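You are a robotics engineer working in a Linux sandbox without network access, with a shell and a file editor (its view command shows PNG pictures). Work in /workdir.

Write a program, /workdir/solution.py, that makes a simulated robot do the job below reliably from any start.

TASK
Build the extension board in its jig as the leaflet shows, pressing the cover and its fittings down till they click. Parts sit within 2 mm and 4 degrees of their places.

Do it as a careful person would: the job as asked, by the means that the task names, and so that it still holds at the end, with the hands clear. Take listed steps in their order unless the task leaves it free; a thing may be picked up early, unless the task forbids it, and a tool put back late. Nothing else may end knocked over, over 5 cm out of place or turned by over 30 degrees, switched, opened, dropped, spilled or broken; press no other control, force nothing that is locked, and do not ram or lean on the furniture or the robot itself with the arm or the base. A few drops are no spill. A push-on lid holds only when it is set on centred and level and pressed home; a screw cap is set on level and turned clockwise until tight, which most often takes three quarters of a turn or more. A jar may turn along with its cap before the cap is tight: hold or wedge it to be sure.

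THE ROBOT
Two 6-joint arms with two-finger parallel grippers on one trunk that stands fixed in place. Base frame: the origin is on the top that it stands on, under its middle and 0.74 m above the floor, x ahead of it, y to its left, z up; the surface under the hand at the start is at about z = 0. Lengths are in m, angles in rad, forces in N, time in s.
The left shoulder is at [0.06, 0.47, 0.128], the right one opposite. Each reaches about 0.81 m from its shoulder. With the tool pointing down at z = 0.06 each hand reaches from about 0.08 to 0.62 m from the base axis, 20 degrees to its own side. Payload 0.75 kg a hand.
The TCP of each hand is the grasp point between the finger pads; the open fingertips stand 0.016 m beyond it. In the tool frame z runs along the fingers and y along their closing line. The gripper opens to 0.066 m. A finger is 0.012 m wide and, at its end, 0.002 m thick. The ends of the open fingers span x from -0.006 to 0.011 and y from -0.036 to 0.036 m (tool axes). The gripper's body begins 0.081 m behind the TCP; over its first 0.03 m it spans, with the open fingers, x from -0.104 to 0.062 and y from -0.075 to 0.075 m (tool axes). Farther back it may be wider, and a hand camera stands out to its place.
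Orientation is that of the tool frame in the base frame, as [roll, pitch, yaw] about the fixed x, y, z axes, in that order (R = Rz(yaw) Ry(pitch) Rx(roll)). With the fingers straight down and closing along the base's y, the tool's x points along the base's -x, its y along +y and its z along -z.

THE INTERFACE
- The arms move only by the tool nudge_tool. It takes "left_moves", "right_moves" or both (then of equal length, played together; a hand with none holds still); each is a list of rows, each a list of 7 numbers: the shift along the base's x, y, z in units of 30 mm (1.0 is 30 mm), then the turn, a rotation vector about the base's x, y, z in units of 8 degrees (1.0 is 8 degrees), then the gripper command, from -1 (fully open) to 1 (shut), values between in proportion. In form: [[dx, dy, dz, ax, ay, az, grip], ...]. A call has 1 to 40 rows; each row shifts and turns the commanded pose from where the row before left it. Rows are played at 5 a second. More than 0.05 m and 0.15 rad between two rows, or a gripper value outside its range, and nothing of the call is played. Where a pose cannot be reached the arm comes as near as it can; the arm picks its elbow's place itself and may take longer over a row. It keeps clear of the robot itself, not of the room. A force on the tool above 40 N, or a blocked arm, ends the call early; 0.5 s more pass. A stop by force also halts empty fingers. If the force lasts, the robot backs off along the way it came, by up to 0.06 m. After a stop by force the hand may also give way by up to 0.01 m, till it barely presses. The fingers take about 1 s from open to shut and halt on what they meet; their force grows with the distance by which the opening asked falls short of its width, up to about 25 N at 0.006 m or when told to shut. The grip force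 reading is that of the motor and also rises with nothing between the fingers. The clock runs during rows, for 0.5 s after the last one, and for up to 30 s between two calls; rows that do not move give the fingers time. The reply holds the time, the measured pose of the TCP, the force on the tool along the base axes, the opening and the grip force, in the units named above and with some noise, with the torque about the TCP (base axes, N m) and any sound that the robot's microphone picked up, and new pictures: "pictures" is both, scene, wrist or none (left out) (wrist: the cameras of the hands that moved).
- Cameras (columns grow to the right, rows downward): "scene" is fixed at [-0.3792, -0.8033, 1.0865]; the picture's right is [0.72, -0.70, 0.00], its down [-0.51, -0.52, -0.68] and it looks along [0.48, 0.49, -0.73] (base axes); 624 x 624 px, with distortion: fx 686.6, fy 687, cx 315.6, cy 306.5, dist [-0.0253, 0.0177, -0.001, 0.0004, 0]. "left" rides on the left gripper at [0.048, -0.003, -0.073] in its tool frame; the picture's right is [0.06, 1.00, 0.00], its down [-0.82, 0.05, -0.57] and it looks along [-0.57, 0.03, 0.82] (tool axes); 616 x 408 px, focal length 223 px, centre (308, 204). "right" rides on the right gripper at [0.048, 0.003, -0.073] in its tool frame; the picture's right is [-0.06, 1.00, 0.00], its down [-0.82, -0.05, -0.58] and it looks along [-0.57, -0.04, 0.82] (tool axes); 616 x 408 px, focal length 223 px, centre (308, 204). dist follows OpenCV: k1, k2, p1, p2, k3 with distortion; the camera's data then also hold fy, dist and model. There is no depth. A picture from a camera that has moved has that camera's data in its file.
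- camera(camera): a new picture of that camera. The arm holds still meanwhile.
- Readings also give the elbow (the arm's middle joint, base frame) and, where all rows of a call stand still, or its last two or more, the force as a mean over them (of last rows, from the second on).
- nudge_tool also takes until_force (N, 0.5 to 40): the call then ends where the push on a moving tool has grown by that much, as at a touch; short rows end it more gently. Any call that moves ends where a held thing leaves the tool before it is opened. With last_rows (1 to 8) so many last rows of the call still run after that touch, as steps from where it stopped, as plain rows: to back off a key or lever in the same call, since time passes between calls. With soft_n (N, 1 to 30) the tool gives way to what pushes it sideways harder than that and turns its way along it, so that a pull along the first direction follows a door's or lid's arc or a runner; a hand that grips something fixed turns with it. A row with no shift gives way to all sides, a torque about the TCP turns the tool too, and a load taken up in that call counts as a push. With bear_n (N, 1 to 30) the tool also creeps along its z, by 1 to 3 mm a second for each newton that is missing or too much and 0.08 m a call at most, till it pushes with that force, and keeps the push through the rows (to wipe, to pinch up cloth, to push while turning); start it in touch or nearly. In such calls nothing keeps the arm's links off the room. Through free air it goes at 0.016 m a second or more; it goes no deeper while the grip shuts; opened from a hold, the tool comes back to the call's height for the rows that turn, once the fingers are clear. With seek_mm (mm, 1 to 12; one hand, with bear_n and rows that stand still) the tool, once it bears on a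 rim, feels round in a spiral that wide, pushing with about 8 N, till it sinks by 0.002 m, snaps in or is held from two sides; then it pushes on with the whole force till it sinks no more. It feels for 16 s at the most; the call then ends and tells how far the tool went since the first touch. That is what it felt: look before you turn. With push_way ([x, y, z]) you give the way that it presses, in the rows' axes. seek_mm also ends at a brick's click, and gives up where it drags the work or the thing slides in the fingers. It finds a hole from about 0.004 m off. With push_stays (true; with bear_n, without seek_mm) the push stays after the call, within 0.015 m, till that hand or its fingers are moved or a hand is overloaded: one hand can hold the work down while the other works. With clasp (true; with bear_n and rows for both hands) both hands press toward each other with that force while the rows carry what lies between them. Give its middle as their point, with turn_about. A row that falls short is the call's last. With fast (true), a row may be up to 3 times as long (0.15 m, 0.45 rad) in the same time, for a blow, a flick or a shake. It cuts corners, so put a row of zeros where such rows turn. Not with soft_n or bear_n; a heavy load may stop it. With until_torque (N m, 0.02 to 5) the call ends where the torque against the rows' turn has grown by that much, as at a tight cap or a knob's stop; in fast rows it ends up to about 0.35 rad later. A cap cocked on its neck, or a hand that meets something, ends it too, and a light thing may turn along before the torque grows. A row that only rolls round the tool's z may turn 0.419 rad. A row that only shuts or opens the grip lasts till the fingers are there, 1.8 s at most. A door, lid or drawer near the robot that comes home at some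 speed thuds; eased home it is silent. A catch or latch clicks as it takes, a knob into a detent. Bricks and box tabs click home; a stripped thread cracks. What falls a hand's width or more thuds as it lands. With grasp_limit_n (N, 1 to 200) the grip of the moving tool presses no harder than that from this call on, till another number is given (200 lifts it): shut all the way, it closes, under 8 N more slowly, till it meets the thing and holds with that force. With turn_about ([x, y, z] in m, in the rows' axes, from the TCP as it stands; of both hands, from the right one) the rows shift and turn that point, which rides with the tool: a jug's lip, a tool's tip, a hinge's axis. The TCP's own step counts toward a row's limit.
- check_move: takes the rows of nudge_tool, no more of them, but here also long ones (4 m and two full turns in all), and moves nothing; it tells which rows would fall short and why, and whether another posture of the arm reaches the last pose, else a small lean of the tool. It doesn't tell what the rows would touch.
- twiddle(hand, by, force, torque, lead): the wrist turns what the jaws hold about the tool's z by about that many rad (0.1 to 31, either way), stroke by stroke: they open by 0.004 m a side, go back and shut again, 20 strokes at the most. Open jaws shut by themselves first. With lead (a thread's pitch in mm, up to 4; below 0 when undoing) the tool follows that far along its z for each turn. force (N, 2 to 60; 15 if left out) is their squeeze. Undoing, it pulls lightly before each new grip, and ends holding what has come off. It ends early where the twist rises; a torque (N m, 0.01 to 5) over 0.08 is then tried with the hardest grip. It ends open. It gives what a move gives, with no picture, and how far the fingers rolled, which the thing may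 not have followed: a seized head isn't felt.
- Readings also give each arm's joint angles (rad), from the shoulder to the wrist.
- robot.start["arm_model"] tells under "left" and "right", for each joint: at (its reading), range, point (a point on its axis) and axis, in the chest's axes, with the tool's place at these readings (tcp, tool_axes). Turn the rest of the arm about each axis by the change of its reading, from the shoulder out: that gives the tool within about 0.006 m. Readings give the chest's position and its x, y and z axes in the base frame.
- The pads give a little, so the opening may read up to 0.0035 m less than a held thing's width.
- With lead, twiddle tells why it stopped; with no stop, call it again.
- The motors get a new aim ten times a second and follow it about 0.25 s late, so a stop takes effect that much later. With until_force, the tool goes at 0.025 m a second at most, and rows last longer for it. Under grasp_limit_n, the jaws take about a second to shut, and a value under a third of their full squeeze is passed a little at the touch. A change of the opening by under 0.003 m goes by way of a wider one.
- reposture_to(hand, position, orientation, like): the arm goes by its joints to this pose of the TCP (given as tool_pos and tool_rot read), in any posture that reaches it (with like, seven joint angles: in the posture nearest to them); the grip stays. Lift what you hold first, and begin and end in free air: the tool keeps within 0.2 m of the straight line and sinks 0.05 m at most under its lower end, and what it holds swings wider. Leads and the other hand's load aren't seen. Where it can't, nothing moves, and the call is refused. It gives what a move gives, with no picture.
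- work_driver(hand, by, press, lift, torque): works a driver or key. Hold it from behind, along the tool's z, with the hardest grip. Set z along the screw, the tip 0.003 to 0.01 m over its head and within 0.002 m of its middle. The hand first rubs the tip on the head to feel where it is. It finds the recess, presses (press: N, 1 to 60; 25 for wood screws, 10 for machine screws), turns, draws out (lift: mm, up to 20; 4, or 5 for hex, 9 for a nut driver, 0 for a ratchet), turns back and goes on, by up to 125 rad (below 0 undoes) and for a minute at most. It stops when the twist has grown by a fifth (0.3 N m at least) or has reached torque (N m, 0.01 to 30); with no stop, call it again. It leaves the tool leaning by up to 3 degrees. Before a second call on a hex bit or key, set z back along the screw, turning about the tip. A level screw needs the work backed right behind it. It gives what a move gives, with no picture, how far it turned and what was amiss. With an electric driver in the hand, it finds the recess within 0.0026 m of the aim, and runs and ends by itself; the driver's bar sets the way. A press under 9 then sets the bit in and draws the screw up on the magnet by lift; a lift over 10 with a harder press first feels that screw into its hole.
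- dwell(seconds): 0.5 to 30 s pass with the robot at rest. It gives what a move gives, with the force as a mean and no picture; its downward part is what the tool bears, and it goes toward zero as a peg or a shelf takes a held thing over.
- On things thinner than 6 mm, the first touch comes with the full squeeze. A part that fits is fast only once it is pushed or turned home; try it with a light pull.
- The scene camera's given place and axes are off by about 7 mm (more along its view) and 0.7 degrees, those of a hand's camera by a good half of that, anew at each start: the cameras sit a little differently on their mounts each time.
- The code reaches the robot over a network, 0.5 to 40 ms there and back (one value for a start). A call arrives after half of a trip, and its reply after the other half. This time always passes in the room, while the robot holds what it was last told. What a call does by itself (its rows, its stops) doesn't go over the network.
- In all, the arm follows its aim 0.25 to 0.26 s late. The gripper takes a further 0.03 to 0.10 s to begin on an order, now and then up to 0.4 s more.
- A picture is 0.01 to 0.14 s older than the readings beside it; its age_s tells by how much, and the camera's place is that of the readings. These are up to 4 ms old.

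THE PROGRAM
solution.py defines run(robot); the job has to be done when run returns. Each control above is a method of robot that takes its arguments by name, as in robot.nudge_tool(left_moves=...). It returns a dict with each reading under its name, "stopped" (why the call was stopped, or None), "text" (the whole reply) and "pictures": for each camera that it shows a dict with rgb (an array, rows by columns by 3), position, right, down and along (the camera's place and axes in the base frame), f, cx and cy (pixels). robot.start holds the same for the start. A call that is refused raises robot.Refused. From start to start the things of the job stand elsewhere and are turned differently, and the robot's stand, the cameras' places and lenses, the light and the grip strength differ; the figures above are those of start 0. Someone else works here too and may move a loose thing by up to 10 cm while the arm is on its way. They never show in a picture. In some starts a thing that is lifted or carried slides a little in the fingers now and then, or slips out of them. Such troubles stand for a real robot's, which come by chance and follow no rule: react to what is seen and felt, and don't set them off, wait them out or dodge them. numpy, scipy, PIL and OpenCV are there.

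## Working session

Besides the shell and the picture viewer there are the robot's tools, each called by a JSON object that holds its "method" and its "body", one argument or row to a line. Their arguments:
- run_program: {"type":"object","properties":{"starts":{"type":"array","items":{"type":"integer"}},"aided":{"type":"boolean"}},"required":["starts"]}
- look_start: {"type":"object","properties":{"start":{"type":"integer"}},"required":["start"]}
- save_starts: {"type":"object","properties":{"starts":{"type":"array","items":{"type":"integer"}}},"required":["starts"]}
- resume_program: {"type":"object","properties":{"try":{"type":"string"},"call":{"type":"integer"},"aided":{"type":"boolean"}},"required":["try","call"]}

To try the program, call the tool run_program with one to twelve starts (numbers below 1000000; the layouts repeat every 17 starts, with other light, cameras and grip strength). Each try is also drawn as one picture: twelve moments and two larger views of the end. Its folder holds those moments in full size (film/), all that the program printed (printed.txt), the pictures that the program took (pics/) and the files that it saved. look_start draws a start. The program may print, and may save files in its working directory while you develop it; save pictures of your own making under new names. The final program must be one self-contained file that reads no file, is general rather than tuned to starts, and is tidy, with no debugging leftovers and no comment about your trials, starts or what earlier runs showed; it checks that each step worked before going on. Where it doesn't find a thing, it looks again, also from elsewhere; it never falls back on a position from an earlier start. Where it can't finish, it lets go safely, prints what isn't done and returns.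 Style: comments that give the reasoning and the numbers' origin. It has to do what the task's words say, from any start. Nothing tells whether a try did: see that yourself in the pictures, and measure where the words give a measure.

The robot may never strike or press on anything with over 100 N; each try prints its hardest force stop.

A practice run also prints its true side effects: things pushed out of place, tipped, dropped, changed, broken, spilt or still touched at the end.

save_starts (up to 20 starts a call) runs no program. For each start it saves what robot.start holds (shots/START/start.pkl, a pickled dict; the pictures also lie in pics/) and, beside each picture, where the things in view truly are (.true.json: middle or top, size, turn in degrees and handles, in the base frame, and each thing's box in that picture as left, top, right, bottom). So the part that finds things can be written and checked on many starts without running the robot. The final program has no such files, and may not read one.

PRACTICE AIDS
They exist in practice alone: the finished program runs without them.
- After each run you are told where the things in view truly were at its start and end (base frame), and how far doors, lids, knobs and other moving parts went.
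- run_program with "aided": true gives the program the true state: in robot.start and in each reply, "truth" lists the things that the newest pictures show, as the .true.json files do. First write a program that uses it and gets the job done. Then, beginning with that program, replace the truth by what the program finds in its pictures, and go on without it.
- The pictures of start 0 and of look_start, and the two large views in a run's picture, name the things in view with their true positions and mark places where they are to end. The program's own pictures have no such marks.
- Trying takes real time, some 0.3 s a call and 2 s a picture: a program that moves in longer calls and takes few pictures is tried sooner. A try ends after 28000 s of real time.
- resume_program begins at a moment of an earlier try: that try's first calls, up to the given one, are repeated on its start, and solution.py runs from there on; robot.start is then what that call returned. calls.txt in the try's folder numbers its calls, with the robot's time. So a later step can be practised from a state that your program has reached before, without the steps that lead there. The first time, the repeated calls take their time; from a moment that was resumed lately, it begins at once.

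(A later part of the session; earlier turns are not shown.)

```bash
cd /workdir && sed -n 1,330p src/k_job.py
```

```text
from j_lookout import *
#<
# ---------------------------------------------------------------------------------------------
# The job
# ---------------------------------------------------------------------------------------------

CELLS = np.stack(np.meshgrid(np.arange(-10, 670, 25), np.arange(-725, 740, 25), [10.0]), -1).reshape(-1, 3)
WORKABLE = 40  # a transfer that costs more would come within a millimetre or so of something


class Job:
    def __init__(self, robot):
        self.arms, self.room = [Arm(robot, hand) for hand in ("left", "right")], Room()
        self.lookout, self.active = Lookout(self.arms, self.room), None
        self.unseen = np.ones(len(CELLS))  # how much each cell of the table is worth another look
        self.mishandled = 0                # parts taken but not seated since the last inspection
        self.pressed = False               # whether the present part has been pressed since it was last taken
        self.latest = {}                   # each arm's last picture with nothing in its hand
        self.phase = 'start'  #dev

    # Getting about ---------------------------------------------------------------------------

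    def travel(self, arm, goal, picture=False):
        if self.active not in (None, arm):
            self.park(self.active)
        self.active = arm
        points, skip = hand_points(arm.gap if arm.held else max(arm.gap, arm.opening)), []
        if arm.held:
            thing, in_tool = arm.held
            # It may pivot between the pads on the way, and the end of a long part then hangs low.
            load, skip = carry(in_tool, load_points(thing.kind)) - FINGERTIP, [thing]
            points = np.vstack([points] + [load @ rot(Y * angle * DEG) + FINGERTIP for angle in (-16, 0, 16)])
        arm.follow(plan_way(arm, arm.within_reach(goal), self.room.obstacles(skip), points), picture)

    def park(self, arm):
        """Straight ahead of its own base, an arm is clear of the other one and of the leaflet."""
        self.travel(arm, pose((290, 480 * arm.side, 200), DOWN))
        self.active = None

    def rise(self, arm, height, picture=False):
        arm.move(arm.within_reach(raised(arm.tool, height)), picture=picture)

    # Looking ---------------------------------------------------------------------------------

    def coverage(self, camera, view):
        """How well each cell shows from there, with the gripper in the picture as in `view`."""
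        uv = view.project(carry(inv(camera), CELLS))
        shown = np.mean([view.shows(uv + step) for step in ((0, 25), (0, -25), (25, 0), (-25, 0))], 0)
        return shown ** 2 * command(camera, CELLS) ** 2

    def look(self, arm, target=None):
        view = self.latest[arm] = arm.view()
        self.lookout.observe(view, target)
        self.unseen *= 1 - 0.8 * self.coverage(view.camera, view)
        return view

    def explore(self):
        """Takes the picture that shows most of what has been seen least."""
        self.phase = 'explore'  #dev
        obstacles, options = self.room.obstacles(), []
        self.unseen *= self.room.holds(CELLS)
        # Till the leaflet is found, the hands stay farther back than they started.
        front = 600 if self.room.loose(LEAFLET) else 280
        for arm, waist, radius, yaw in itertools.product(
                self.arms, range(-90, 31, 15), (230, 330, 430), range(0, 360, 45)):
            place = arm.shoulder * [1, 1, 0] + rot(Z * waist * DEG * arm.side) @ [radius, 0, 230]
            T = pose(place, rot(Z * yaw * DEG) @ DOWN)
            if place[0] < front and place[1] * arm.side > 60 and arm.spare(T) > 0.1:
                worth = self.unseen @ self.coverage(T @ arm.mount, self.latest[arm])
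                options.append((worth * (1 if arm is self.active else 0.6), arm, T))
        for _, arm, T in sorted(options, key=lambda option: -option[0]):
            if obstacles.gaps(carry(T, hand_points(WIDEST))).min() > NEAR - 1:
                self.travel(arm, T, picture=True)
                self.look(arm)
                return

    def look_down(self, arm, place, height, yaw):
        """Brings the hand over a place, turned as nearly as can be by `yaw`, and returns its arm."""
        obstacles = self.room.obstacles()
        for turn in sorted(np.arange(-5, 7) * 30 * DEG, key=abs):
            T = pose(np.r_[place[:2], height], rot(Z * (yaw + turn)) @ DOWN) @ pose(-15 * X)
            T = arm.within_reach(T)
            if arm.spare(T) > 0.05 and obstacles.gaps(carry(T, hand_points(WIDEST))).min() > 12:
                self.travel(arm, T, picture=True)
                break
        return arm

    def look_across(self, T, kind, avoid=None):
        """Goes where the camera best shows the height of both ends of a part, and returns that arm.

        With `avoid`, the camera comes to stand at least 80 mm from that place.
        """
        half = (kind.mesh.high - kind.mesh.low) / 2
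        axis = np.eye(3)[half[:2].argmax()]
        ends = carry(T, (kind.mesh.high + kind.mesh.low) / 2 + np.outer([-1, 1], axis * half))
        along, obstacles, options = (ends[1] - ends[0]) / np.linalg.norm(ends[1] - ends[0]), self.room.obstacles(), []
        for arm, yaw, lean, distance in itertools.product(self.arms, range(0, 360, 15), (0, 12, 24, 36), (125, 150, 190, 240)):
            # The part is to show in the upper half of the picture, which the fingers leave free.
            turn = pose(turn=rot(Z * yaw * DEG) @ DOWN @ rot(-Y * lean * DEG))
            tool = pose(ends.mean(0) - carry(turn @ arm.mount, distance * np.array([0, -0.33, 0.94]))) @ turn
            camera, view = tool @ arm.mount, self.latest[arm]
            uv, higher, farther = (view.project(carry(inv(camera), ends + step)) for step in (0, Z, along))
            a, b = higher - uv, farther - uv
            worth = (np.abs(a[:, 0] * b[:, 1] - a[:, 1] * b[:, 0]) / np.linalg.norm(b, axis=1)).min()  # px for each mm
            if ((np.abs(uv - [308, 90]) < [270, 75]).all()
                    and (avoid is None or np.linalg.norm(camera[:3, 3] - avoid) > 80)):
                options.append((worth * (1 if arm is self.active else 0.6), arm, tool))
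        for _, arm, tool in sorted(options, key=lambda option: -option[0]):
            points = carry(tool, hand_points(WIDEST))
            if (arm.spare(tool) > 0.12 and arm.spare(raised(tool, 30)) > 0.05 and points[:, 2].min() > CRUISE - 5
                    and obstacles.gaps(points).min() > NEAR - 3):
                arm.opening = WIDEST
                self.travel(arm, tool, picture=True)
                return arm
        return self.look_down(self.active, T[:3, 3], 140, 0)

    def hunt(self, kind, T):
        """Looks closely for a missing part round a pose, from up to three sides."""
        # It may have been moved by up to 100 mm from there, or have fallen and bounced.
        distance = np.linalg.norm((CELLS - T[:3, 3])[:, :2], axis=1)
        self.unseen = np.maximum(self.unseen, 0.02 + 5 * np.exp(-0.5 * (distance / 80) ** 2))
        arm = min(self.arms, key=lambda arm: np.linalg.norm(arm.shoulder - T[:3, 3]) - 100 * (arm is self.active))
        for height, turn in ((110, QUARTER), (130, 0), (170, -QUARTER)):
            if self.lacking([kind]):
                self.phase = 'hunt'  #dev
                arm.opening = WIDEST
                self.look(self.look_down(arm, T[:3, 3], height + kind.radius / 2, yaw_of(T) + turn))

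    def find(self, kind):
        """The loose parts of a kind. A missing one is sought where it was, in its rack, then all over."""
        if kind in self.lookout.gone:
            self.hunt(kind, self.lookout.gone.pop(kind))
        for rack in self.room.loose(RACKS.get(kind)):
            self.hunt(kind, rack.T)
        for looks in range(25):
            things = sorted(self.room.loose(kind), key=lambda thing: -thing.merit)[:COUNTS[kind]]
            if things and (looks > 8 or not self.lacking([kind])):
                return things
            if looks == 2:
                self.lookout.fallen.add(kind)
            self.explore()
        raise Setback(f"the {kind.name} cannot be found")

    def lacking(self, kinds):
        return [kind for kind in kinds if sum(thing.kind is kind for thing in self.room.things) < COUNTS[kind]]

    def survey(self):
        for arm in self.arms:
            self.lookout.see_fingers(arm)
            self.look(arm)
            for opening in (40, 14):
                arm.grip(opening, picture=True)
                self.lookout.see_fingers(arm)
            self.latest[arm] = arm.view()
        for arm in self.arms:
            self.park(arm)
        for _ in range(20):
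            if not self.lacking([JIG, LEAFLET]):
                break
            self.explore()
        else:
            raise Setback("the jig or the leaflet cannot be found")
        jig = self.lookout.jig
        self.room.things = [thing for thing in self.room.things
                            if not thing.kind.grips or self.room.holds(thing.T[None, :3, 3])]
        for arm in self.arms:
            # Close views of the jig from two sides tie both arms to it.
            self.phase = 'jig'  #dev
            for aside, height, yaw in ((150, 190, 20), (130, 140, 70)):
                T = pose(jig.T[:3, 3] + [-20, aside * arm.side, height], rot(-Z * yaw * DEG * arm.side) @ DOWN)
                self.travel(arm, T, picture=True)
                self.look(arm)
        self.lookout.tied = True
        for _ in range(16):
            if not self.lacking([kind for kind, _ in STEPS]):
                break
            self.explore()

    # Picking up ------------------------------------------------------------------------------

    def plan(self, thing, place, kept=None):
        """A transfer to its place if that can be done; else to a free spot, upright if possible."""
        kind, obstacles, best = thing.kind, self.room.obstacles([thing]), NO_TRANSFER
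        # Only the slope of its rocker tells the switch's ends apart, so a tilted one is stood level first.
        if thing.rest.upright and place is not None and (kind is not SWITCH or thing.doubt is None):
            seats = [self.lookout.board @ place @ turn for turn in kind.symmetries]
            best = plan_transfer(self.arms, thing, seats, obstacles, kept)
        sides = [rest for rest in rests_of(kind) if rest.sideways and not thing.rest.upright]
        for rests, turns in ((rests_of(kind)[:1], kind.symmetries[:1]), (sides, kind.symmetries)):
            if best.cost > WORKABLE:
                spots = [T @ turn for rest in rests for T in self.room.free_spots(thing, rest) for turn in turns]
                other = plan_transfer(self.arms, thing, spots, obstacles, kept)
                best = other if other.cost < best.cost / 2 else best
        return best

    def on_board(self, thing):
        return self.room.height(thing.T[None, :3, 3], thing.kind)[0] > SHELL_TOP - 2

    def choose(self, kind, place):
        things = self.find(kind)

        def urgency(thing):
            """One that lies on the board is in the way of the others. Else the most awkward goes
            first, while there is most room round its place."""
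            if self.on_board(thing):
                return 1000 - np.linalg.norm((thing.T - self.lookout.board @ place)[:3, 3])
            cost = self.plan(thing, place).cost
            return cost if cost < WORKABLE else -min(cost, 1e9)

        return max(things, key=urgency) if len(things) > 1 else things[0]

    def approach(self, thing, place):
        """Looks at a thing from above, then from close by, planning anew after each picture."""
        kind, plan, view, sent, wary = thing.kind, None, None, None, True
        if kind is SWITCH:  # from afar, its rocker's slope is under a pixel and may have been misread
            thing.lead = 0
        if thing.doubt is not None or kind is SWITCH:  # a tilt, also the rocker's, shows only from the side
            self.phase = 'side'  #dev
            self.look(self.look_across(thing.T, kind), thing)
        for _ in range(10):
            if thing not in self.room.things:
                raise Setback(f"the {kind.name} is not where it was")
            plan = self.plan(thing, place, plan)
            if plan.cost > (10 * WORKABLE if view else np.finfo(float).max):
                self.lookout.forget(thing)
                raise Setback(f"the {kind.name} cannot be taken where it lies")
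            arm, T = plan.arm, plan.tool
            trace('plan', kind.name, arm.hand, plan.cost, plan.opening, thing.T[:3, 3], tw(inv(pose(turn=DOWN)) @ plan.grasp.tool), plan.target[:3, 3])  #dev
            if (T @ arm.mount)[2, 2] > -0.5:  # the camera would look along the table
                T = pose(carry(T, FINGERTIP), rot(Z * yaw_of(T @ pose(turn=DOWN))) @ DOWN) @ pose(-FINGERTIP)
            obstacles, points = self.room.obstacles(), hand_points(plan.opening)
            close = max((arm.within_reach(raised(T, headroom(thing, T) + height)) for height in range(8, 80, 10)),
                        key=lambda station: min(obstacles.gaps(carry(station, points)).min(), 3))
            # The camera looks back past the fingers, so a long part shows whole only from ahead.
            high = arm.within_reach(raised(close, 42) if kind.radius < 100 else raised(close, 90) @ pose(60 * X))
            if arm.spare(high) < 0 or obstacles.gaps(carry(high, points)).min() < 8:
                high = arm.within_reach(raised(close, 42))
            is_high, is_close = (view and view.arm is arm and (apart(station, sent) < [18, 10 * DEG]).all()
                                 for station in (high, close))
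            if is_close and (thing.confirmed[0] is view or not wary):
                return plan
            wary = wary and not is_close  # what the close picture does not confirm is looked at once more
            self.phase = 'close' if is_high else 'hover'  #dev
            arm.opening, sent = plan.opening, close if is_high else high
            if is_high:
                arm.move(close, picture=True)
            else:
                self.travel(arm, high, picture=True)
            view = self.look(arm, thing)
            if not is_high and thing.confirmed[0] is not view and thing in self.room.things:
                self.lookout.forget(thing)
        raise Setback(f"the pictures disagree about the {kind.name}")

    def pick(self, thing, plan):
        kind, arm, grasp, goal = thing.kind, plan.arm, plan.grasp, plan.tool
        above = headroom(thing, goal)
        self.phase = 'descend'  #dev
        arm.opening = plan.opening
        if apart(arm.tool, goal)[1] > 12 * DEG:
            self.travel(arm, raised(goal, above + 25))
        arm.home_in(raised(goal, above + 4), 1, FINGERTIP)
        if arm.lower((arm.tool - goal)[2, 3], 8) > 3.5:
            raise Setback(f"the fingers do not get down beside the {kind.name}")
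        arm.grip(0)
        trace('grasp', arm.gap, tw(inv(goal) @ arm.tool), truth_of(thing, arm.reply))  #dev
        if abs(arm.gap + 1 - grasp.width) > 2.5:  # the pads give by about 1 mm
            self.lookout.fallen.add(kind)
            raise Setback(f"the {kind.name} is not between the fingers")
        if latched(arm.heard) and self.on_board(thing):
            raise Setback(f"the {kind.name} has snapped in under the fingers")
        # The pads centre the part and lay it flat between them; the rest of the miss remains.
        tips = pose(FINGERTIP)
        miss = to_twist(inv(arm.tool @ tips) @ goal @ tips) * [1, 0, 1, 0, 1, 0]
        arm.held, arm.width = (thing, tips @ from_twist(miss) @ inv(grasp.tool @ tips)), arm.gap
        arm.anchor, thing.sighting, thing.distance = inv(arm.mount) @ arm.held[1], None, np.inf
        self.phase = 'lift'  #dev
        self.rise(arm, 35, picture=True)
        self.lookout.see_in_hand(arm)

    # Putting down ----------------------------------------------------------------------------

    def let_go(self, arm):
        self.phase = 'open'  #dev
        obstacles = self.room.obstacles(arm.held[:1] if arm.held else ())
        arm.opening, arm.held = arm.gap, None
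        arm.grip(obstacles.opening(arm.tool, round(arm.gap + 1))[1])

    def set_down(self, arm, target=None):
        """Puts the held part on the table, at `target` or at a free spot, to be taken afresh."""
        self.phase = 'aside'  #dev
        thing, in_tool = arm.held
        obstacles = self.room.obstacles([thing])
        if target is None:
            spots = self.room.free_spots(thing, thing.rest)
            costs = [strain(arm, T @ inv(in_tool)) + obstacles.crowding(carry(T @ inv(in_tool), hand_points(arm.gap + 8)))
                     + np.linalg.norm((T - thing.T)[:2, 3]) / 200 for T in spots]
            if min(costs, default=np.inf) == np.inf:
                raise Setback(f"there is no free spot for the {thing.kind.name}")
            target = spots[np.argmin(costs)]
        self.travel(arm, raised(target, 30) @ inv(in_tool), picture=True)
        self.lookout.see_in_hand(arm)
        goal = target @ inv(arm.held[1])
        arm.home_in(raised(goal, 7), 2.5)
        arm.lower((arm.tool - goal)[2, 3] + 0.5)
        self.let_go(arm)
        thing.rest, turn = max(itertools.product(rests_of(thing.kind), thing.kind.symmetries),
                               key=lambda pair: pair[0].T[2, :3] @ (target @ pair[1])[2, :3])
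        x, y, _, yaw = thing.rest.place(thing.T @ turn)
        thing.T, thing.doubt, thing.lead = flat(x, y, 0, yaw) @ thing.rest.T, None, 0
        thing.distance = 300
        self.lookout.fallen.add(thing.kind)
        self.rise(arm, headroom(thing, arm.tool) + 25)

    def insert(self, arm, place):
        """Lowers the held part into its place, to just short of its catch if it has one."""
        thing, lookout = arm.held[0], self.lookout
        kind = thing.kind

        def over(height):
            return lookout.board @ raised(place, height) @ inv(arm.held[1])

        def offset():
            return (inv(lookout.board @ place) @ thing.T)[:3, 3]

        def inside():
            # The switch is tall and narrow: unless it is well down, it can tip and wedge when let go.
            height = kind.proud - (kind is SWITCH)
            return latched(arm.heard) or offset()[2] < height and np.hypot(*offset()[:2]) < 4

        def take_aim(pushed=False):
```

```bash
cd /workdir && sed -n 330,547p src/k_job.py
```

```text
        def take_aim(pushed=False):
            lookout.see_in_hand(arm, pushed)
            lookout.register(arm.view())

        self.phase = 'carry'  #dev
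        self.travel(arm, over(kind.depth + 25), picture=True)
        take_aim()
        for attempt in range(3):
            self.phase = 'near'  #dev
            arm.move(over(kind.depth + 11), picture=True)
            take_aim(pushed=attempt > 0)
            self.phase = 'insert'  #dev
            arm.home_in(over(kind.depth + 3.5), 0.35, arm.held[1][:3, 3])
            trace('over', tw(inv(lookout.board @ place) @ thing.T))  #dev
            # A socket's catch lies so low that fingers opening there would drag on the cover.
            arm.lower(offset()[2] - (4.3 if kind is SOCKET else 2.5 * kind.clicks))
            trace('in', tw(inv(lookout.board @ place) @ thing.T), arm.heard.split(), truth_of(thing, arm.reply))  #dev
            if not inside():
                arm.seek()
                trace('in', tw(inv(lookout.board @ place) @ thing.T), arm.heard.split(), truth_of(thing, arm.reply))  #dev
            if inside():
                return
            trace('EV blocked', kind.name)  #dev
            self.rise(arm, 22)
        raise Setback(f"the {kind.name} does not go in")

    def press(self, arm, thing, turn):
        """Presses on a part with the fingertips, ever harder, till it is heard to snap in."""
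        self.phase = 'press'  #dev
        kind, self.pressed = thing.kind, True

        def touch(turn, height=0):
            return raised(pose(carry(thing.T, kind.press_at), turn), height) @ pose(-FINGERTIP)

        if kind.straddle:
            turn = min((thing.T[:3, :3] @ rot(Z * yaw) @ DOWN for yaw in (0, np.pi)),
                       key=lambda turn: strain(arm, touch(turn)) + 0.2 * apart(touch(turn), arm.tool)[1])
        if kind.straddle or np.linalg.norm((touch(turn) - arm.tool)[:3, 3]) > 70 or arm is not self.active:
            self.travel(arm, touch(turn, 25), picture=True)
            self.lookout.register(arm.view())
        arm.grip(kind.straddle)
        # Till it is pressed, its top may stand up to 7 mm proud.
        arm.home_in(touch(turn, kind.top - kind.press_at[2] + 9), 0.5 if kind.straddle else 1)
        arm.lower((arm.tool - touch(turn))[2, 3] - 2)
        aim = arm.aim
        for force in (3, 7, 11, 16, 0, 7, 16, 22):
            arm.play([arm.pushed(aim, force)], 2)
            trace('press', force, carry(inv(thing.T) @ arm.tool, FINGERTIP) - kind.press_at, arm.heard.split(), arm.gap)  #dev
            if latched(arm.heard):
                break
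        arm.play([aim], 1)
        arm.move(arm.within_reach(touch(turn, 35)))

    def verify(self, arm, thing):
        """Whether a part lies in its place. If it has no click to prove that, it is seen from the side."""
        self.phase = 'verify'  #dev
        if thing.kind.clicks and self.lookout.in_place(arm.view(), thing):
            return True
        view = self.look_across(thing.T, thing.kind).view()
        return (self.lookout.in_place(view, thing)
                or self.lookout.in_place(self.look_across(thing.T, thing.kind, view.camera[:3, 3]).view(), thing))

    def seat(self, arm, thing, place, seen=False):
        """Leaves a part in its place, checks that it lies there unless that has been `seen`, and presses it home."""
        kind = thing.kind
        self.let_go(arm)
        thing.seat, thing.T, left = place, self.lookout.board @ place, arm.tool
        try:
            self.phase = 'verify'  #dev
            self.rise(arm, headroom(thing, left) + 15, picture=kind.clicks)
            if not (seen or latched(arm.heard) or self.verify(arm, thing)):
                raise Setback(f"the {kind.name} does not lie in its place")
            if kind.clicks and not latched(arm.heard):
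                self.press(arm, thing, left[:3, :3])
                if not latched(arm.heard):
                    raise Setback(f"the {kind.name} does not click")
        except Setback:
            self.lookout.unseat(thing)
            raise

    def inspect(self):
        """Strips and terminal block only lie in the shell, so a knock may have moved any of them."""
        for thing in self.room.built():
            if thing.kind is not SHELL and not self.verify(self.active, thing):
                self.lookout.unseat(thing)
                raise Setback(f"the {thing.kind.name} has come out of its place")
        self.mishandled = 0

    # The steps -------------------------------------------------------------------------------

    def pending(self):
        """The steps whose places are still empty."""
        return [(kind, place) for kind, place in STEPS if not any(
            thing.kind is kind and apart(thing.seat, place)[0] < 1 for thing in self.room.built())]

    def caught(self, thing, place):
        """Whether a fitting stands in its hole and is better pressed than taken out again.

        Even before it clicks, its catch can hold well enough to lift the whole board out of the jig.
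        So it is pulled only if it still stands well up, and is cocked or has been pressed in vain.
        """
        kind, offset = thing.kind, inv(self.lookout.board @ place) @ thing.T
        height = 3 if self.pressed or tilt_of(offset) > 4 * DEG else kind.proud
        return kind.clicks and kind is not COVER and thing.rest.upright and (np.abs(offset[:3, 3]) < [3, 3, height]).all()

    def bring(self, thing, place, plan):
        """Takes a part and leaves it in its place."""
        kind = thing.kind
        self.mishandled += 1
        self.pick(thing, plan)
        arm, seat, self.pressed = plan.arm, inv(self.lookout.board) @ plan.target, False
        if np.linalg.norm((seat - place)[:3, 3]) > 10:
            self.set_down(arm, plan.target)
            raise Setback(f"the {kind.name} had to be put down and taken another way")
        place, arm.heard = turned_like(kind, place, seat), ""
        try:
            self.insert(arm, place)
        except Setback:
            # One that slips out just over its place may have dropped into it.
            if arm.holds() or np.linalg.norm((thing.T - self.lookout.board @ place)[:2, 3]) > 5:
                raise
        self.seat(arm, thing, place)
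        self.mishandled -= 1

    def build_in(self):
        """Does the first step that is still to be done."""
        kind, place = self.pending()[0]
        self.kind = kind.name  #dev
        thing = self.choose(kind, place)
        uncovered = not any(other.kind is COVER for other in self.room.built())
        if uncovered and (kind is COVER or self.mishandled) and not self.on_board(thing):
            self.inspect()
        # A cover that has failed to go on is put aside, to show what is under it.
        plan = self.approach(thing, None if kind is COVER and self.on_board(thing) else place)
        if self.caught(thing, place):
            trace('EV caught', tw(inv(self.lookout.board @ place) @ thing.T), truth_of(thing, plan.arm.reply))  #dev
            self.seat(plan.arm, thing, place, seen=True)
        else:
            self.bring(thing, place, plan)
        for arm in self.arms:
            arm.heard = ""
        if not self.room.loose(kind) or COUNTS[kind] == 1:
            self.lookout.fallen.discard(kind)
        if sum(other.kind is kind for other in self.room.built()) == COUNTS[kind]:
            self.room.things = [other for other in self.room.things if other not in self.room.loose(kind)]

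    def recover(self):
        """Empties the hand, gets it clear and looks at what has become of the part."""
        self.phase = 'recover'  #dev
        arm = self.active
        if arm is None:
            return
        if arm.holds():
            self.rise(arm, 25)
            return self.set_down(arm)
        thing = arm.held and arm.held[0]
        if arm.opening == 0:
            self.let_go(arm)
        self.rise(arm, max(75 - arm.tool[2, 3], 15))
        if thing:
            self.lookout.forget(thing)
            self.lookout.fallen.add(thing.kind)
        else:
            self.look(arm)

    def attempt(self, step, tries):
        """Tries a step, recovering from each setback. Returns the last one if it never succeeds."""
        trouble = None
        for arm in self.arms:
            arm.mishaps.clear()
        tries = min(tries, 10)  #dev
        for _ in range(tries):
            trace('==', self.kind, self.arms[0].reply['time'])  #dev
            try:
                if trouble:
                    self.recover()
                return step()
            except (Setback, self.arms[0].robot.Refused) as setback:
                trace('EV setback', self.kind, self.phase, setback)  #dev
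                trouble = setback
                if self.active:
                    self.active.mishaps.append(self.active.tool)
        return trouble

    def stand_clear(self):
        if self.active and self.active.held:
            self.recover()
        if self.active:
            self.park(self.active)

    def run(self):
        trouble = self.attempt(self.survey, 3)
        for _ in range(len(STEPS) + 6):  # a few may have to be done again
            if self.pending() and not trouble:
                self.kind = self.pending()[0][0].name  #dev
                trouble = self.attempt(self.build_in, 14)
        self.kind = 'end'  #dev
        self.attempt(self.stand_clear, 3)
        if self.pending():
            print(f"Stopped because {trouble or 'parts keep coming out'}.",
                  "Not built in:", ", ".join(kind.name for kind, _ in self.pending()))


def headroom(thing, tool):
    """How far the fingertips have to rise from a tool pose to be over a thing's top."""
    top = carry(thing.T, thing.kind.mesh.corners)[:, 2].max()
    return top - carry(tool, FINGERTIP)[2] + 5 * np.sin(tilt_of(tool))


def latched(heard):
    """A catch snaps as it takes, and pops if it lets go again."""
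    return heard.rfind("snap") > heard.rfind("pop")


def run(robot):
    return devrun(robot, Job)  #dev
    Job(robot).run()
from dev import devrun  #dev
```

```bash
cd /workdir && cat src/f_arm.py
```

```text
from e_kinematics import *
#<
# ---------------------------------------------------------------------------------------------
# One arm. Its joints are springs with friction, so each is aimed beyond its goal by its sag and by
# what friction holds back. Rows only shift the robot's aim, so `aim` is an estimate of it, which
# every miss corrects.
# ---------------------------------------------------------------------------------------------

DESCENT = np.array([1, 1, 1, 0, -1, 1])                 # the way each joint turns in a fine approach
STIFFNESS = np.array([43, 265, 227, 78, 37, 10]) * 1e3  # N mm per rad
WIDEST = 66                                             # mm between the open fingers


class Setback(Exception):
    """A step did not go as planned; the job recovers and tries that step again."""


def sag(q):
    """How far the weight of upper arm, forearm and hand turns the joints from their aim."""
    upper, fore, hand = np.sin(np.cumsum(q[[1, 2, 4]]) + [0.2, 0, 0])
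    return np.array([0, 17 * upper + 9 * fore + 4 * hand, 12 * fore, 0, 5 * hand, 0]) / 1000


def aim_for(q, ways):
    """The aim that brings the joints to q, turning these ways. Friction grows with the load."""
    friction = np.array([4, 3, 5, 2, 1.5, 6]) / 1000 + np.abs(sag(q)) * [0, 0.45, 0.25, 0, 0, 0]
    return q - sag(q) + ways * friction


def finger_body(gap):
    return [(mesh, pose(Y * side * gap / 2)) for side, mesh in FINGERS.items()]


def carriage_corners(gap, side):
    """The bracket that joins a finger to the gripper's rail, in the tool's frame."""
    outline = ((17, -38), (25.5, -47), (29, -56), (22, -66), (-24, -66), (-19, -38))
    return np.array([[x, side * (gap / 2 + y), z] for x, z in outline for y in (4.5, 35)])


class Arm:
    def __init__(self, robot, hand):
        self.robot, self.hand = robot, hand
        self.side = 1 if hand == "left" else -1
        self.shoulder = np.array([60.0, 470 * self.side, 128])
        self.offsets = np.zeros(6)  # the true angles less the read ones
        self.stand = np.eye(4)      # how the whole arm is tilted and raised over the table
        self.ways = np.zeros(6)     # the way in which each joint has turned last
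        self.adrift = False         # whether the robot has changed its aim by itself
        self.opening, self.heard = WIDEST, ""
        self.held, self.width = None, 0  # (thing, its pose in the tool), and the gap that it leaves
        self.anchor = None               # its pose in the camera as it was taken, or after a slide
        self.mishaps = []                # the tool's poses at the setbacks of the present step
        self.read(robot.start)
        self.aim = self.q - sag(self.q)
        picture = robot.start["pictures"][hand]
        axes = Rotation.from_matrix(np.transpose([picture[name] for name in ("right", "down", "along")]))
        self.mount = inv(self.tool) @ pose(1000 * np.array(picture["position"]), axes.as_matrix())

    def read(self, reply):
        turn = Rotation.from_euler("xyz", reply[self.hand + "_tool_rot"]).as_matrix()
        # The joint angles are read in coarse steps; the tool's pose gives them more finely.
        self.q = inverse(self.shoulder, pose(1000 * np.array(reply[self.hand + "_tool_pos"]), turn))
        self.gap = 1000 * reply[self.hand + "_finger_gap"]
        self.reply = reply

    def tool_at(self, q, screws=None):
        return self.stand @ forward(self.shoulder, q + self.offsets, screws)

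    @property
    def tool(self):
        return self.tool_at(self.q)

    def carry_along(self):
        if self.held:
            thing, in_tool = self.held
            thing.T = self.tool @ in_tool

    def joints(self, T):
        """The readings at which the tool truly has this pose, with the wrist's roll wrapped."""
        return wrap(inverse(self.shoulder, inv(self.stand) @ T) - self.offsets)

    def spare(self, T):
        """The least angle by which a joint could still turn at this pose; negative out of reach."""
        q = self.joints(T)
        return min((q - LOWEST).min(), (HIGHEST - q).min())

    def within_reach(self, T, reach=592):
        """The pose, drawn level toward the shoulder if the wrist would be farther than `reach`."""
        wrist = T[:3, 3] - HAND * T[:3, 2] - self.shoulder
        share = np.sqrt(max(reach ** 2 - wrist[2] ** 2, 1)) / np.hypot(*wrist[:2])
        return pose(wrist * [1, 1, 0] * min(share - 1, 0)) @ T

    def holds(self):
        """Whether the thing that was taken is still between the fingers."""
        return self.held is not None and abs(self.gap - self.width) < 4

    def nudge(self, rows, picture=False, **options):
        """Plays rows of [shift, turn] in the robot's units and tells why they were stopped, if so."""
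        grip = float(np.clip(1 - 2 * self.opening / WIDEST, -1, 1))
        self.read(self.robot.nudge_tool(**{self.hand + "_moves": [[*row, grip] for row in rows]},
                                        pictures="wrist" if picture else "none", **options))
        self.carry_along()
        self.heard += " " + (self.reply.get("heard") or "")
        self.adrift |= "out of reach" in self.reply["text"]  # the next row starts from where it got to
        return self.reply["stopped"]

    def play(self, aims, rest=0, picture=False):
        """Plays one row for each aim and `rest` still ones."""
        rows, before = [], forward(self.shoulder, self.aim)
        for aim in list(aims) + [aims[-1] if len(aims) else self.aim] * rest:
            self.aim, after = aim, forward(self.shoulder, aim)
            shift, turn = (after - before)[:3, 3], rotvec(after[:3, :3] @ before[:3, :3].T)
            count = 1 + int(max(np.linalg.norm(shift) / 48, np.linalg.norm(turn) / 0.145))  # a row's limits
            rows += [np.r_[shift / 30 / count, turn / (8 * DEG) / count].tolist()] * count
            before = after
        for first in range(0, len(rows), 40):
            why = self.nudge(rows[first:first + 40], picture and first + 40 >= len(rows))
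            if why:
                # The robot now aims at where it was stopped, and the arm settles round that.
                self.nudge([[0] * 6] * 4)
                self.aim, self.ways, self.adrift = self.q - sag(self.q), np.zeros(6), True
                raise Setback(f"the {self.hand} arm was {why}")
            if self.held and not self.holds():
                self.adrift = True
                raise Setback(f"the {self.hand} hand has lost its load")

    def learn(self, wanted, share):
        """Friction explains a miss of 0.02 rad at most; more than that is a touch."""
        self.aim = self.aim - share * np.clip(wrap(wanted - self.q), -0.02, 0.02)

    def follow(self, path, picture=False):
        """Moves through free air along joint angles, a row for each. It ends 2 mm or so off."""
        aims = []
        for before, q in zip([self.q, *path], path):
            self.ways = np.where(np.abs(q - before) > 0.002, np.sign(q - before), self.ways)
            aims.append(aim_for(q, self.ways))
        self.play(aims, 1 + picture, picture)
        if self.adrift or np.abs(wrap(path[-1] - self.q)).max() > 0.08:
            trace('EV adrift', 1000 * wrap(path[-1] - self.q))  #dev
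            self.aim, self.adrift = aim_for(self.q, self.ways), False
        else:
            self.learn(path[-1], 0.3)

    def line(self, goal, step):
        """Joint angles along the straight way to a pose, `step` mm or 4 degrees apart."""
        start = self.tool
        shift, turn = (goal - start)[:3, 3], rotvec(goal[:3, :3] @ start[:3, :3].T)
        count = int(max(np.linalg.norm(shift) / step, np.linalg.norm(turn) / (4 * DEG))) + 1
        path = [self.joints(pose(start[:3, 3] + share * shift, rot(share * turn) @ start[:3, :3]))
                for share in np.arange(1, count + 1) / count]
        return np.unwrap([self.q] + path, axis=0)[1:]

    def move(self, goal, step=10, picture=False):
        self.follow(self.line(goal, step), picture)

    def home_in(self, goal, tolerance, point=FINGERTIP):
        """Brings `point` of the tool to within `tolerance` mm of the upright line through its place.

        Small corrections are lost in the friction, but a whole approach repeats to 1 mm or better.
        So the aim backs off upward and sideways till every joint has turned round, and comes again.
        """
        q, self.ways = self.joints(goal), DESCENT
        end = forward(self.shoulder, aim_for(q, DESCENT))
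        back = 20 * Z + 0.016 * np.cross(end[:3, 3] - self.shoulder, Z)
        excess = []
        for tries in range(9):
            self.play([inverse(self.shoulder, self.within_reach(pose(share * back) @ end, 603))
                       for share in (1, 1, 0.65, 0.38, 0.18, 0.06, 0)], 1)
            self.learn(q, max(0.7 - 0.15 * tries, 0.4))  # later misses are mostly scatter
            miss = carry(goal, point) - carry(self.tool, point)
            turn = np.linalg.norm(rotvec(goal[:3, :3] @ self.tool[:3, :3].T) * [0.5, 0.5, 1])
            trace('home', miss, turn / DEG)  #dev
            if max(np.hypot(*miss[:2]), abs(miss[2]) - 2, turn / (0.7 * DEG)) < tolerance + 0.07 * tries:
                break
            excess.append(-miss[2])
            if tries > 1 and min(excess[-3:]) > max(2.5, excess[-3] - 2.5):  # too high, and getting no lower
                self.adrift = True
                raise Setback(f"something is in the way of the {self.hand} hand")

    def lower(self, depth, lead=6):
        """Goes straight down by `depth` mm and tells how many are left if something stops it.

        The aim leads by `lead` mm at most, and presses with a little under 1 N for each.
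        """
        top, start, asked, went = self.tool[2, 3], forward(self.shoulder, self.aim), 0, 0
        while depth - went > 0.4 and asked - went < lead - 1.5:
            step = min(depth - went + 0.2, lead - (asked - went))
            sunk = asked + np.linspace(0, step, int(step / 1.5) + 2)[1:]
            self.play([inverse(self.shoulder, pose(-Z * s) @ start) for s in sunk], 1)
            asked, went = asked + step, top - self.tool[2, 3]
        return depth - went

    def seek(self):
        """Has the robot feel round for the hole under the held part and push the part down it."""
        why = self.nudge([[0] * 6] * 2, bear_n=5, seek_mm=4, push_way=[0, 0, -1])
        trace('EV seek', why and why[24:60], self.reply.get(f'the {self.hand} tool went since the first touch'))  #dev
        # The search can end with 10 N of side load, under which the hand would spring aside as it opens.
        # A stop at a light touch takes that load off.
        self.nudge([[0, 0, -0.08, 0, 0, 0]] * 6, until_force=2)
        trace('EV eased', self.reply['stopped'] and 'stop', self.reply[self.hand + '_contact_force'])  #dev
        self.aim, self.ways, self.adrift = self.q - sag(self.q), np.zeros(6), True

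    def pushed(self, aim, force):
        """An aim changed so that the joints' springs add a force straight down at the fingertips."""
        screws = []
        tip = carry(self.tool_at(self.q, screws), FINGERTIP)
        return aim + np.array(screws) @ np.r_[-Z, np.cross(tip, -Z)] * force / STIFFNESS

    def grip(self, opening, picture=False):
        """The fingers take a second for their whole way and may start late; a row lasts 0.2 s."""
        rows = 2 + int(5 * abs(opening - self.opening) / WIDEST)
        self.opening = opening
        self.play([], rows, picture)

    def view(self, fingers=False):
        """A picture from here, less what the gripper hides (but for `fingers`, its blades)."""
        if self.hand not in (self.reply.get("pictures") or ()):
            self.play([], 1, picture=True)
        view = View(self.reply["pictures"][self.hand], self.tool @ self.mount)
        view.arm, view.q = self, self.q
        mask = np.zeros(view.hidden.shape, np.uint8)
        hulls = [carriage_corners(self.gap, side) for side in FINGERS]
        if not fingers:
            hulls += [carry(place, mesh.corners) for mesh, place in finger_body(self.gap)]
        for corners in hulls:
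            uv = np.clip(view.project(carry(inv(self.mount), corners)), -3000, 3000)
            cv2.fillConvexPoly(mask, cv2.convexHull(uv.round().astype(np.int32)), 1)
        view.hidden = cv2.dilate(mask, np.ones((5, 5), np.uint8)) > 0
        return view
```

```bash
cd /workdir && cat src/j_lookout.py
```

```text
from i_search import *
#<
LOG = []  #dev
# ---------------------------------------------------------------------------------------------
# Keeping track: every picture confirms, moves, adds or removes things, and adds to the calibration.
# ---------------------------------------------------------------------------------------------

def about_grip(rest, angle):
    """The change of a thing's pose that turns it on the spot, about its middle or a strip's tab."""
    pivot = carry(rest.T, rest.kind.grip_at)
    return inv(rest.T) @ pose(pivot, rot(Z * angle)) @ pose(-pivot) @ rest.T


def turned_like(kind, T, model):
    """Of the poses that cannot be told from T, the one nearest to `model`."""
    yaw, step = yaw_of(inv(T) @ model), 2 * np.pi / kind.turns
    return T @ flat(0, 0, 0, yaw if kind.turns == ROUND else step * round(yaw / step))


Find = collections.namedtuple("Find", "merit rest fit lead askew")


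def best_of(finds):
    """A plain face matches anything of its colour, so the finds with more edges are preferred."""
    most = max(find.fit.count for find in finds)
    return max(finds, key=lambda find: find.merit - find.fit.quality * (1 - np.sqrt(find.fit.count / most)))


class Lookout:
    def __init__(self, arms, room):
        self.arms, self.room, self.calibration = arms, room, Calibration(arms)
        self.jig = self.board = None  # the jig, and the frame in which the parts have their places
        self.play = np.eye(4)         # between the two: the shell lies loosely between the stops
        self.tied = False             # whether both arms know the jig well enough to fit it unsought
        self.fallen = set()           # the kinds of which one may lie any way up
        self.gone = {}                # for a kind, the pose at which one was lost sight of

    def calibrate(self, view, fit, landmark):
        self.calibration.add(view, fit, landmark)
        if self.jig:
            self.set_board(self.calibration.jig, self.calibration.jig @ self.play)
        for thing in self.room.things:
            if thing.sighting:
                self.put_down(thing)
        for arm in self.arms:
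            arm.carry_along()

    def set_board(self, jig, board):
        self.jig.T, self.board = jig, board
        for thing in self.room.built():
            thing.T = board @ thing.seat

    def grounded(self, rest, T, camera):
        """The pose of a thing that lies square, slid along the line of sight onto what is under it."""
        kind, place = rest.kind, rest.place(T)
        sight = carry(T, np.r_[kind.grip_at[:2], min(kind.top, 20)]) - camera[:3, 3]
        place[:3] += sight * (self.room.height(place[None], kind)[0] - place[2]) / sight[2]
        return flat(*place) @ rest.T

    def put_down(self, thing):
        """Sets a thing's pose from its sighting, by the present calibration."""
        (arm, q, seen), kind = thing.sighting, thing.kind
        camera = arm.tool_at(q) @ arm.mount
        T = camera @ seen
        if thing.doubt is None:
            T = self.grounded(thing.rest, T, camera)
        elif kind.radius < 50:
            # A small thing shows its distance poorly, but with nothing near, its lowest corner is on the table.
            sight = (T - camera)[:3, 3]
            lying = pose(-sight * carry(T, kind.mesh.corners)[:, 2].min() / sight[2]) @ T
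            if not self.touches(kind, T) and not self.touches(kind, lying):
                T = lying
        thing.T = T

    def forget(self, thing):
        self.room.things.remove(thing)
        self.gone[thing.kind] = thing.T

    def unseat(self, thing):
        """A part is not at its place after all, but probably lies tilted close by."""
        thing.seat, thing.lead, thing.distance = None, 0, 300
        thing.doubt = reframe(thing.T, spread(2, min(np.degrees(4 / thing.kind.radius), 8)))
        self.fallen.add(thing.kind)

    def see_fingers(self, arm):
        view, seen = arm.view(fingers=True), inv(arm.mount)
        fit = fit_body(view, finger_body(arm.gap), seen, 2 * self.calibration.doubt(view, seen, "fingers"))
        if fit.quality > 0.45:
            self.calibrate(view, fit, "fingers")

    def rests(self, kind):
        return rests_of(kind) if kind in self.fallen else rests_of(kind)[:1]

    def touches(self, kind, T):
        """Whether a part at this pose comes within 3 mm of anything but the table and its own like."""
        return (self.room.obstacles(self.room.loose(kind)).gaps(carry(T, load_points(kind)))[1:] < 3).any()

    def askew(self, rest, T):
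        """Whether a thing may lie tilted at this pose: by its shape, or fallen against another."""
        return not rest.square or (rest.kind in self.fallen or not rest.upright) and self.touches(rest.kind, T)

    def fit_near(self, search, rest, T, askew):
        """Fits the edges of a thing that the search has placed at T, right to within 3 px."""
        view, kind = search.view, rest.kind
        seen, height = inv(view.camera) @ T, (T @ inv(rest.T))[2, 3]
        give = (5, 8) if askew else (0.5, 0.5) if height > 1 else (0.2, 0.2)  # in height and in tilt
        turn = 1 if kind.turns == ROUND and not rest.sideways else 20
        # Only large things show their distance better than the calibration knows it.
        doubt = (self.calibration.doubt(view, seen) * (2 if kind.gauge or kind is LEAFLET else 0.3)
                 + reframe(inv(rest.T), spread((30, 30, give[0]), (give[1], give[1], turn))))
        points = carry(inv(rest.T), rest.probes)
        points = points[view.shows(view.project(carry(seen, points))) | (np.arange(PROBES) % 20 == 0)]
        J = np.transpose([(view.project(carry(seen @ from_twist(step), points))
                           - view.project(carry(seen, points))).ravel() / 1e-4 for step in 1e-4 * np.eye(6)])
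        slack = max(3, 1.5 * view.f / np.linalg.norm(seen[:3, 3]))
        doubt = np.linalg.inv(np.linalg.inv(doubt) + J.T @ J / len(points) / slack ** 2)
        starts = [T]
        if askew:
            # It may lean on something, and then lies higher and nearer along the line of sight.
            middle, lying = carry(T, points.mean(0)), T
            for _ in range(3):
                sight = middle - view.camera[:3, 3]
                rise = carry(lying, points.mean(0))[2] - middle[2]
                lying = self.room.dropped(kind, pose(sight * rise / sight[2]) @ T)
            starts.append(lying)
        return max((fit_body(view, kind.body, inv(view.camera) @ start, doubt, search.scene) for start in starts),
                   key=lambda fit: fit.quality)

    def fit_again(self, search, thing):
        """One picture says little about a tilted thing along its line of sight; earlier ones fill in."""
        view = search.view
        seen = inv(view.camera) @ thing.T
        doubt = 2 * reframe(inv(thing.T), thing.doubt) + self.calibration.doubt(view, seen)
        return fit_body(view, thing.kind.body, seen, doubt, search.scene)

    def appraise(self, search, rest, score, T, known=None):
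        """Fits a thing at those turns that leave its outline alike. Returns the best, if it convinces.

        If it is a `known` thing, what earlier pictures have told of its turn and its tilt counts too.
        """
        kind, askew, lead = rest.kind, self.askew(rest, T), 0
        count = (4 if kind is SOCKET and not rest.sideways
                 else 2 if rest.upright and kind.turns == 1 and kind is not LEAFLET else 1)
        turns = [T @ about_grip(rest, 2 * np.pi * k / count) for k in range(count)]
        if rest.upright:
            turns = [self.grounded(rest, turn, search.view.camera) for turn in turns]
            turns = [turn for turn in turns if 1 < turn[2, 3] < 8] or turns  # sunk in a rack, if one is
        if known:
            turns.sort(key=lambda turn: apart(turn, known.T)[1])
            lead = known.lead * (apart(turns[0], known.T) < [20, 15 * DEG]).all()
        fits = [self.fit_near(search, rest, turn, askew) for turn in turns]
        if known and known.doubt is not None and askew:
            fits[0] = max((self.fit_again(search, known), 0.05), (fits[0], 0), key=lambda e: e[0].quality + e[1])[0]
        merits = [fit.quality * np.sqrt(fit.count) for fit in fits] + [0]
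        merits[0] += lead
        fit, lead = fits[np.argmax(merits[:-1])], np.diff(sorted(merits))[-1]
        # The limits lie between the values of true things and of what they can be mistaken for.
        least, total = {JIG: 0.35, FUSE: 0.45, BLOCK: 0.4}.get(kind, 0.3), 0.8
        if kind in STRIPS.values():  # thin, and its brass glints; only the tab tells which one it is
            least, total = 0.12, 0.62 if kind is STRIPS["black"] else 0.45
            tab = search.view.project(carry(fit.T, kind.grip_at + [[x, 0, z] for x in (-4, 0, 4) for z in (0, 4, 8)]))
            match = likeness(search.view.sample(tab[None])[0], kind.mesh.colours[-1], search.view.ceiling, 0.14, 0.3, 2)
            if np.sort(match * search.view.shows(tab))[4:].mean() < 0.35:  # its sides mirror what is round it
                least = np.inf
        if known:  # it has passed them before
            least, total = 0.7 * least, total - 0.1
        good = fit.quality > least and score + fit.quality > total and (kind is not JIG or lead > 1)
        LOG.append(['fit' if good else 'reject', kind.name, rests_of(kind).index(rest), score, fit.quality, fit.count, lead, T[:3, 3]])  #dev
        # Most things stand upright, so another rest has to match clearly better.
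        return Find(score + fit.quality + 0.05 * rest.upright, rest, fit, lead, askew) if good else None

    def adopt(self, search, thing, find):
        view, kind, fit = search.view, thing.kind, find.fit
        seen = fit.T if find.rest.sideways else turned_like(kind, fit.T, inv(view.camera) @ thing.T)
        thing.rest, thing.lead = find.rest, find.lead
        thing.doubt = reframe(view.camera @ fit.T, fit.doubt) if find.askew else None
        thing.distance, thing.merit = np.linalg.norm(seen[:3, 3]), max(thing.merit, find.merit)
        thing.confirmed = view, find.merit
        search.explain([(kind.mesh, seen)])
        if kind is JIG:
            self.calibrate(view, fit, "jig")
            return
        thing.sighting = view.arm, view.q, seen
        self.put_down(thing)
        if kind.gauge and not find.askew and thing.T[2, 3] < 1 and fit.quality > 0.45 and fit.count > 40:
            self.calibrate(view, fit, "table")

    def check(self, search, thing, closely):
        """Looks for a known thing near its place. It is forgotten if that place is plainly empty."""
        view, rest, kind = search.view, thing.rest, thing.kind
        place, seen = rest.place(thing.T)[None], inv(view.camera) @ thing.T
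        in_sight, clear = search.pixels(rest, place)[1][0, :PROBES].mean(), command(view.camera, place, rest.radius)[0]
        if in_sight > 0.2 and clear > 0:
            error = np.sqrt(np.trace(self.calibration.doubt(view, seen, "jig")[:3, :3])) if self.jig else 20
            within, finds = min(6 + 1.5 * error + thing.distance / 80 + 6 * (thing.doubt is not None), 40), []
            score, share, T = search.locate(rest, min(0.8 * in_sight, 0.6), thing.T, within)
            shift = np.linalg.norm((rest.place(T) - place[0])[:2]) if score > 0.15 else np.inf
            there = shift < 2.5 * within
            if there:
                found = inv(view.camera) @ T
                if shift < 5 and score > 0.4:
                    seen = found
                if share > 0.3 and (closely or shift > 8 or score < 0.4 or kind.radius > 100
                                    or np.linalg.norm(found[:3, 3]) < 0.85 * thing.distance):
                    finds.append(self.appraise(search, rest, score, T, thing))
                    there = score > 0.5
                if closely and shift > 2 and kind in STRIPS.values():  # its colours hardly place it lengthwise
                    finds.append(self.appraise(search, rest, score, thing.T, thing))
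                if share > 0.3 and shift > 8:  # with its ends out of sight, its old place gets a head start
                    old_score, _, T = search.locate(rest, 0, thing.T, 2)
                    finds.append(old_score > 0.4 and self.appraise(search, rest, old_score + 0.1, T, thing))
            if kind.grips and kind.radius > 80 and (closely or score < 0.5):
                # A long part that has been moved along itself still half matches at its old place.
                other_score, share, T = search.locate(rest, 0.35)
                if other_score > max(score + 0.1, 0.4) and share > 0.3:
                    finds.append(self.appraise(search, rest, other_score, T))
            # From afar, its way up may have been mistaken. A round part topples even if only shifted.
            if closely and (kind in self.fallen or kind.turns == ROUND):
                for other in rests_of(kind):
                    score, share, T = search.locate(other, 0.6, flat(*place[0]) @ other.T, within, any_turn=True)
                    if score > 0.25:
                        finds.append(self.appraise(search, other, score, T))
            if not there and not any(finds):  # the edges may show what the colours do not
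                finds.append(self.appraise(search, rest, 0.25, thing.T, thing))
            if any(finds):
                return self.adopt(search, thing, best_of([find for find in finds if find]))
            if not there and in_sight > 0.7 and clear > 0.7 and kind is not JIG:
                probes = carry(seen @ inv(rest.T), rest.probes)
                if (view.cast(search.scene, view.project(probes))[1] > probes[:, 2] - 12).mean() > 0.8:
                    LOG.append(['lost', kind.name, score, share, thing.T[:3, 3]])  #dev
                    return self.forget(thing)
        search.explain([(kind.mesh, seen)])

    def discover(self, search, kind):
        """Looks for a thing that is not known yet, and tells whether one was found."""
        least_share, finds = 0.3 if kind is LEAFLET else 0.5 if kind.radius > 100 else 0.75, []
        for rest in self.rests(kind):
            tried = []
            for _ in range(3 if rest.upright else 2):
                score, share, T = search.locate(rest, least_share, tried=tried)
                if score < 0.25:
                    break
                tried.append(T)
                find = share >= least_share and self.appraise(search, rest, score, T)
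                # One more than there should be is either one that has been moved, or the truer find.
                if find and (sum(thing.kind is kind for thing in self.room.things) < COUNTS[kind] or any(
                        np.linalg.norm((thing.T - T)[:2, 3]) < 130 or thing.merit < find.merit
                        for thing in self.room.loose(kind))):
                    finds.append(find)
                    break
        if not finds:
            return False
        find = best_of(finds)
        thing = Thing(find.rest, search.view.camera @ find.fit.T)
        # Two parts cannot fill the same space: the one that matches this picture better is kept.
        for other in [other for other in self.room.things if other.seat is None and overlap(thing, other)]:
            if other.confirmed[0] is search.view and other.confirmed[1] >= find.merit:
                return False
            LOG.append(['lost to overlap', other.kind.name, other.T[:3, 3]])  #dev
            self.forget(other)
        LOG.append(['new', kind.name, rests_of(kind).index(find.rest), find.merit, thing.T[:3, 3]])  #dev
        self.room.things.append(thing)
        if kind is JIG:
            self.jig, self.calibration.state[-3:] = thing, (*thing.T[:2, 3], yaw_of(thing.T))
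        self.adopt(search, thing, find)
        return True

    def register(self, view):
        """Fits the jig with all that is built into it, then the board alone. These poses, unlike the
        calibration's, hold to a few tenths of a millimetre near where the hand is now."""
        built, seen = self.room.built(), inv(view.camera) @ self.calibration.jig
        board = [(thing.kind.mesh, thing.seat) for thing in built]
        fit = fit_body(view, JIG.body + [(mesh, self.play @ seat) for mesh, seat in board], seen,
                       2 * self.calibration.doubt(view, seen, "jig"), self.scene(view, built + [self.jig]))
        trace('reg', fit.quality, fit.count, tw(inv(seen) @ fit.T))  #dev
        if fit.quality < 0.3 or fit.count < 40:
            return False
        self.calibrate(view, fit, "jig")
        self.set_board(view.camera @ fit.T, view.camera @ fit.T @ self.play)
        if board:
            alone = fit_body(view, board, fit.T @ self.play, spread((0.6, 0.6, 0.3), (0.2, 0.1, 0.25)),
                             self.scene(view, built))
            play = inv(fit.T) @ alone.T
            trace('board', alone.quality, alone.count, tw(play))  #dev
            if alone.quality > 0.3 and alone.count > 100:
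                self.play = flat(*np.clip(play[:2, 3], -1.5, 1.5), 0, yaw_of(play))
                self.set_board(self.jig.T, view.camera @ alone.T)
        return True

    def scene(self, view, without):
        return [(thing.kind.mesh, inv(view.camera) @ thing.T) for thing in self.room.things if thing not in without]

    def see_in_hand(self, arm, pushed=False):
        """Measures the held part's pose in the tool, and tells how well the picture matches it.

        The camera cannot tell a part that hangs lower from one shifted toward it. But its weight only
        lets a part sink and pivot between the pads; it is shifted only when it has been `pushed`.
        """
        view, thing = arm.view(), arm.held[0]
        kind, tips = thing.kind, inv(arm.mount @ arm.anchor) @ pose(FINGERTIP)
        up = arm.tool[2, :3]
        grip = tips @ pose(turn=rot(Y * np.arctan2(-up[0], -up[2])))  # y between the pads, z downward
        if arm.gap < 20:  # between close fingers, a part's top lies in their shadow
            view.toplight = 0.1
        sink, pivot = 3, 5 if pushed or kind.radius > 80 else 1
        if kind in STRIPS.values() and not pushed:  # it swings on its tab; sinking too, it would look level
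            sink, pivot = 0.5, 8
        held, slid = (fit_body(view, kind.body, arm.anchor, reframe(grip, doubt), self.scene(view, [thing]))
                      for doubt in (spread((0.4, 0.3, 0.2), (0.2, 0.3, 0.6)),
                                    spread((2 if pushed else 0.3, 0.3, sink), (0.3, pivot, 0.7))))
        trace('hand', held.quality, slid.quality, held.count, tw(inv(arm.anchor @ grip) @ held.T @ grip), tw(inv(arm.anchor @ grip) @ slid.T @ grip), arm.gap)  #dev
        if slid.quality > max(held.quality + 0.1, 0.3):
            trace('EV slid')  #dev
            arm.anchor, held = slid.T, slid
        arm.held = thing, arm.mount @ (held.T if held.quality > 0.25 else arm.anchor)
        arm.carry_along()
        trace('truth', truth_of(thing, arm.reply))  #dev
        return held.quality

    def in_place(self, view, thing):
        """Whether a picture shows a part at its seat or on its catch, and not better somewhere beside."""
        self.register(view)
        kind, seen, others = thing.kind, inv(view.camera) @ thing.T, self.scene(view, [thing])
        # A part that has caught on a rim has one end up by its depth.
        tilt = min(np.degrees(kind.depth / kind.radius), 12)
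        there, beside = (fit_body(view, kind.body, seen, doubt, others) for doubt in (
            spread((0.5, 0.5, 0.7), (0.4, min(tilt / 12, 0.4), 0.4)), spread((3, 1.5, 4), (4, tilt / 2, tilt / 3))))
        off = np.abs(carry(inv(seen) @ beside.T, kind.mesh.corners) - kind.mesh.corners).max(0)
        trace('seat', kind.name, there.quality, beside.quality, there.count, off, tw(inv(seen) @ there.T), tw(inv(seen) @ beside.T))  #dev
        trace('truth', truth_of(thing, view.arm.reply))  #dev
        best = beside if (off < [3, 3, kind.proud + 1.5 if kind.clicks else 3]).all() else there
        least = max(beside.quality - 0.05, 0.3)
        if kind in STRIPS.values():
            # It can wedge leaning in its channel, which puts the top of its tab 3 mm aside.
            if abs(carry(inv(seen) @ beside.T, kind.grip_at + 8 * Z)[1]) > 1.8:
                return False
            # With one end perched beyond the channel's, much of it still matches at its seat.
            perches = [pose((5 * end, 0, RECESS / 2), rot(-Y * end * RECESS / 2 / kind.radius)) for end in (-1, 1)]
            least = max(beside.quality - 0.05, *(
                fit_body(view, kind.body, seen @ perch, spread((2.5, 1, 0.7), (3, 0.4, 0.4)), others).quality + 0.04
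                for perch in perches), 0.25)
        return best.count > 20 and best.quality > least

    def observe(self, view, target=None):
        search, kinds = Search(view, self.room), SOUGHT
        if self.tied:
            if command(view.camera, self.jig.T[None, :3, 3], JIG.radius) > 0:
                self.register(view)
            search.explain([(thing.kind.mesh, inv(view.camera) @ thing.T) for thing in [self.jig] + self.room.built()])
            kinds = [kind for kind in SOUGHT if kind is not JIG]
        for kind in kinds:
            for thing in sorted(self.room.loose(kind), key=lambda thing: thing is target):
                self.check(search, thing, thing is target)
            for _ in range(COUNTS[kind] - sum(thing.kind is kind for thing in self.room.built())):
                if kind in (JIG, LEAFLET) and self.room.loose(kind) or not self.discover(search, kind):
                    break
        for entry in LOG: trace(*entry)  #dev
        LOG.clear()  #dev
        return search
```

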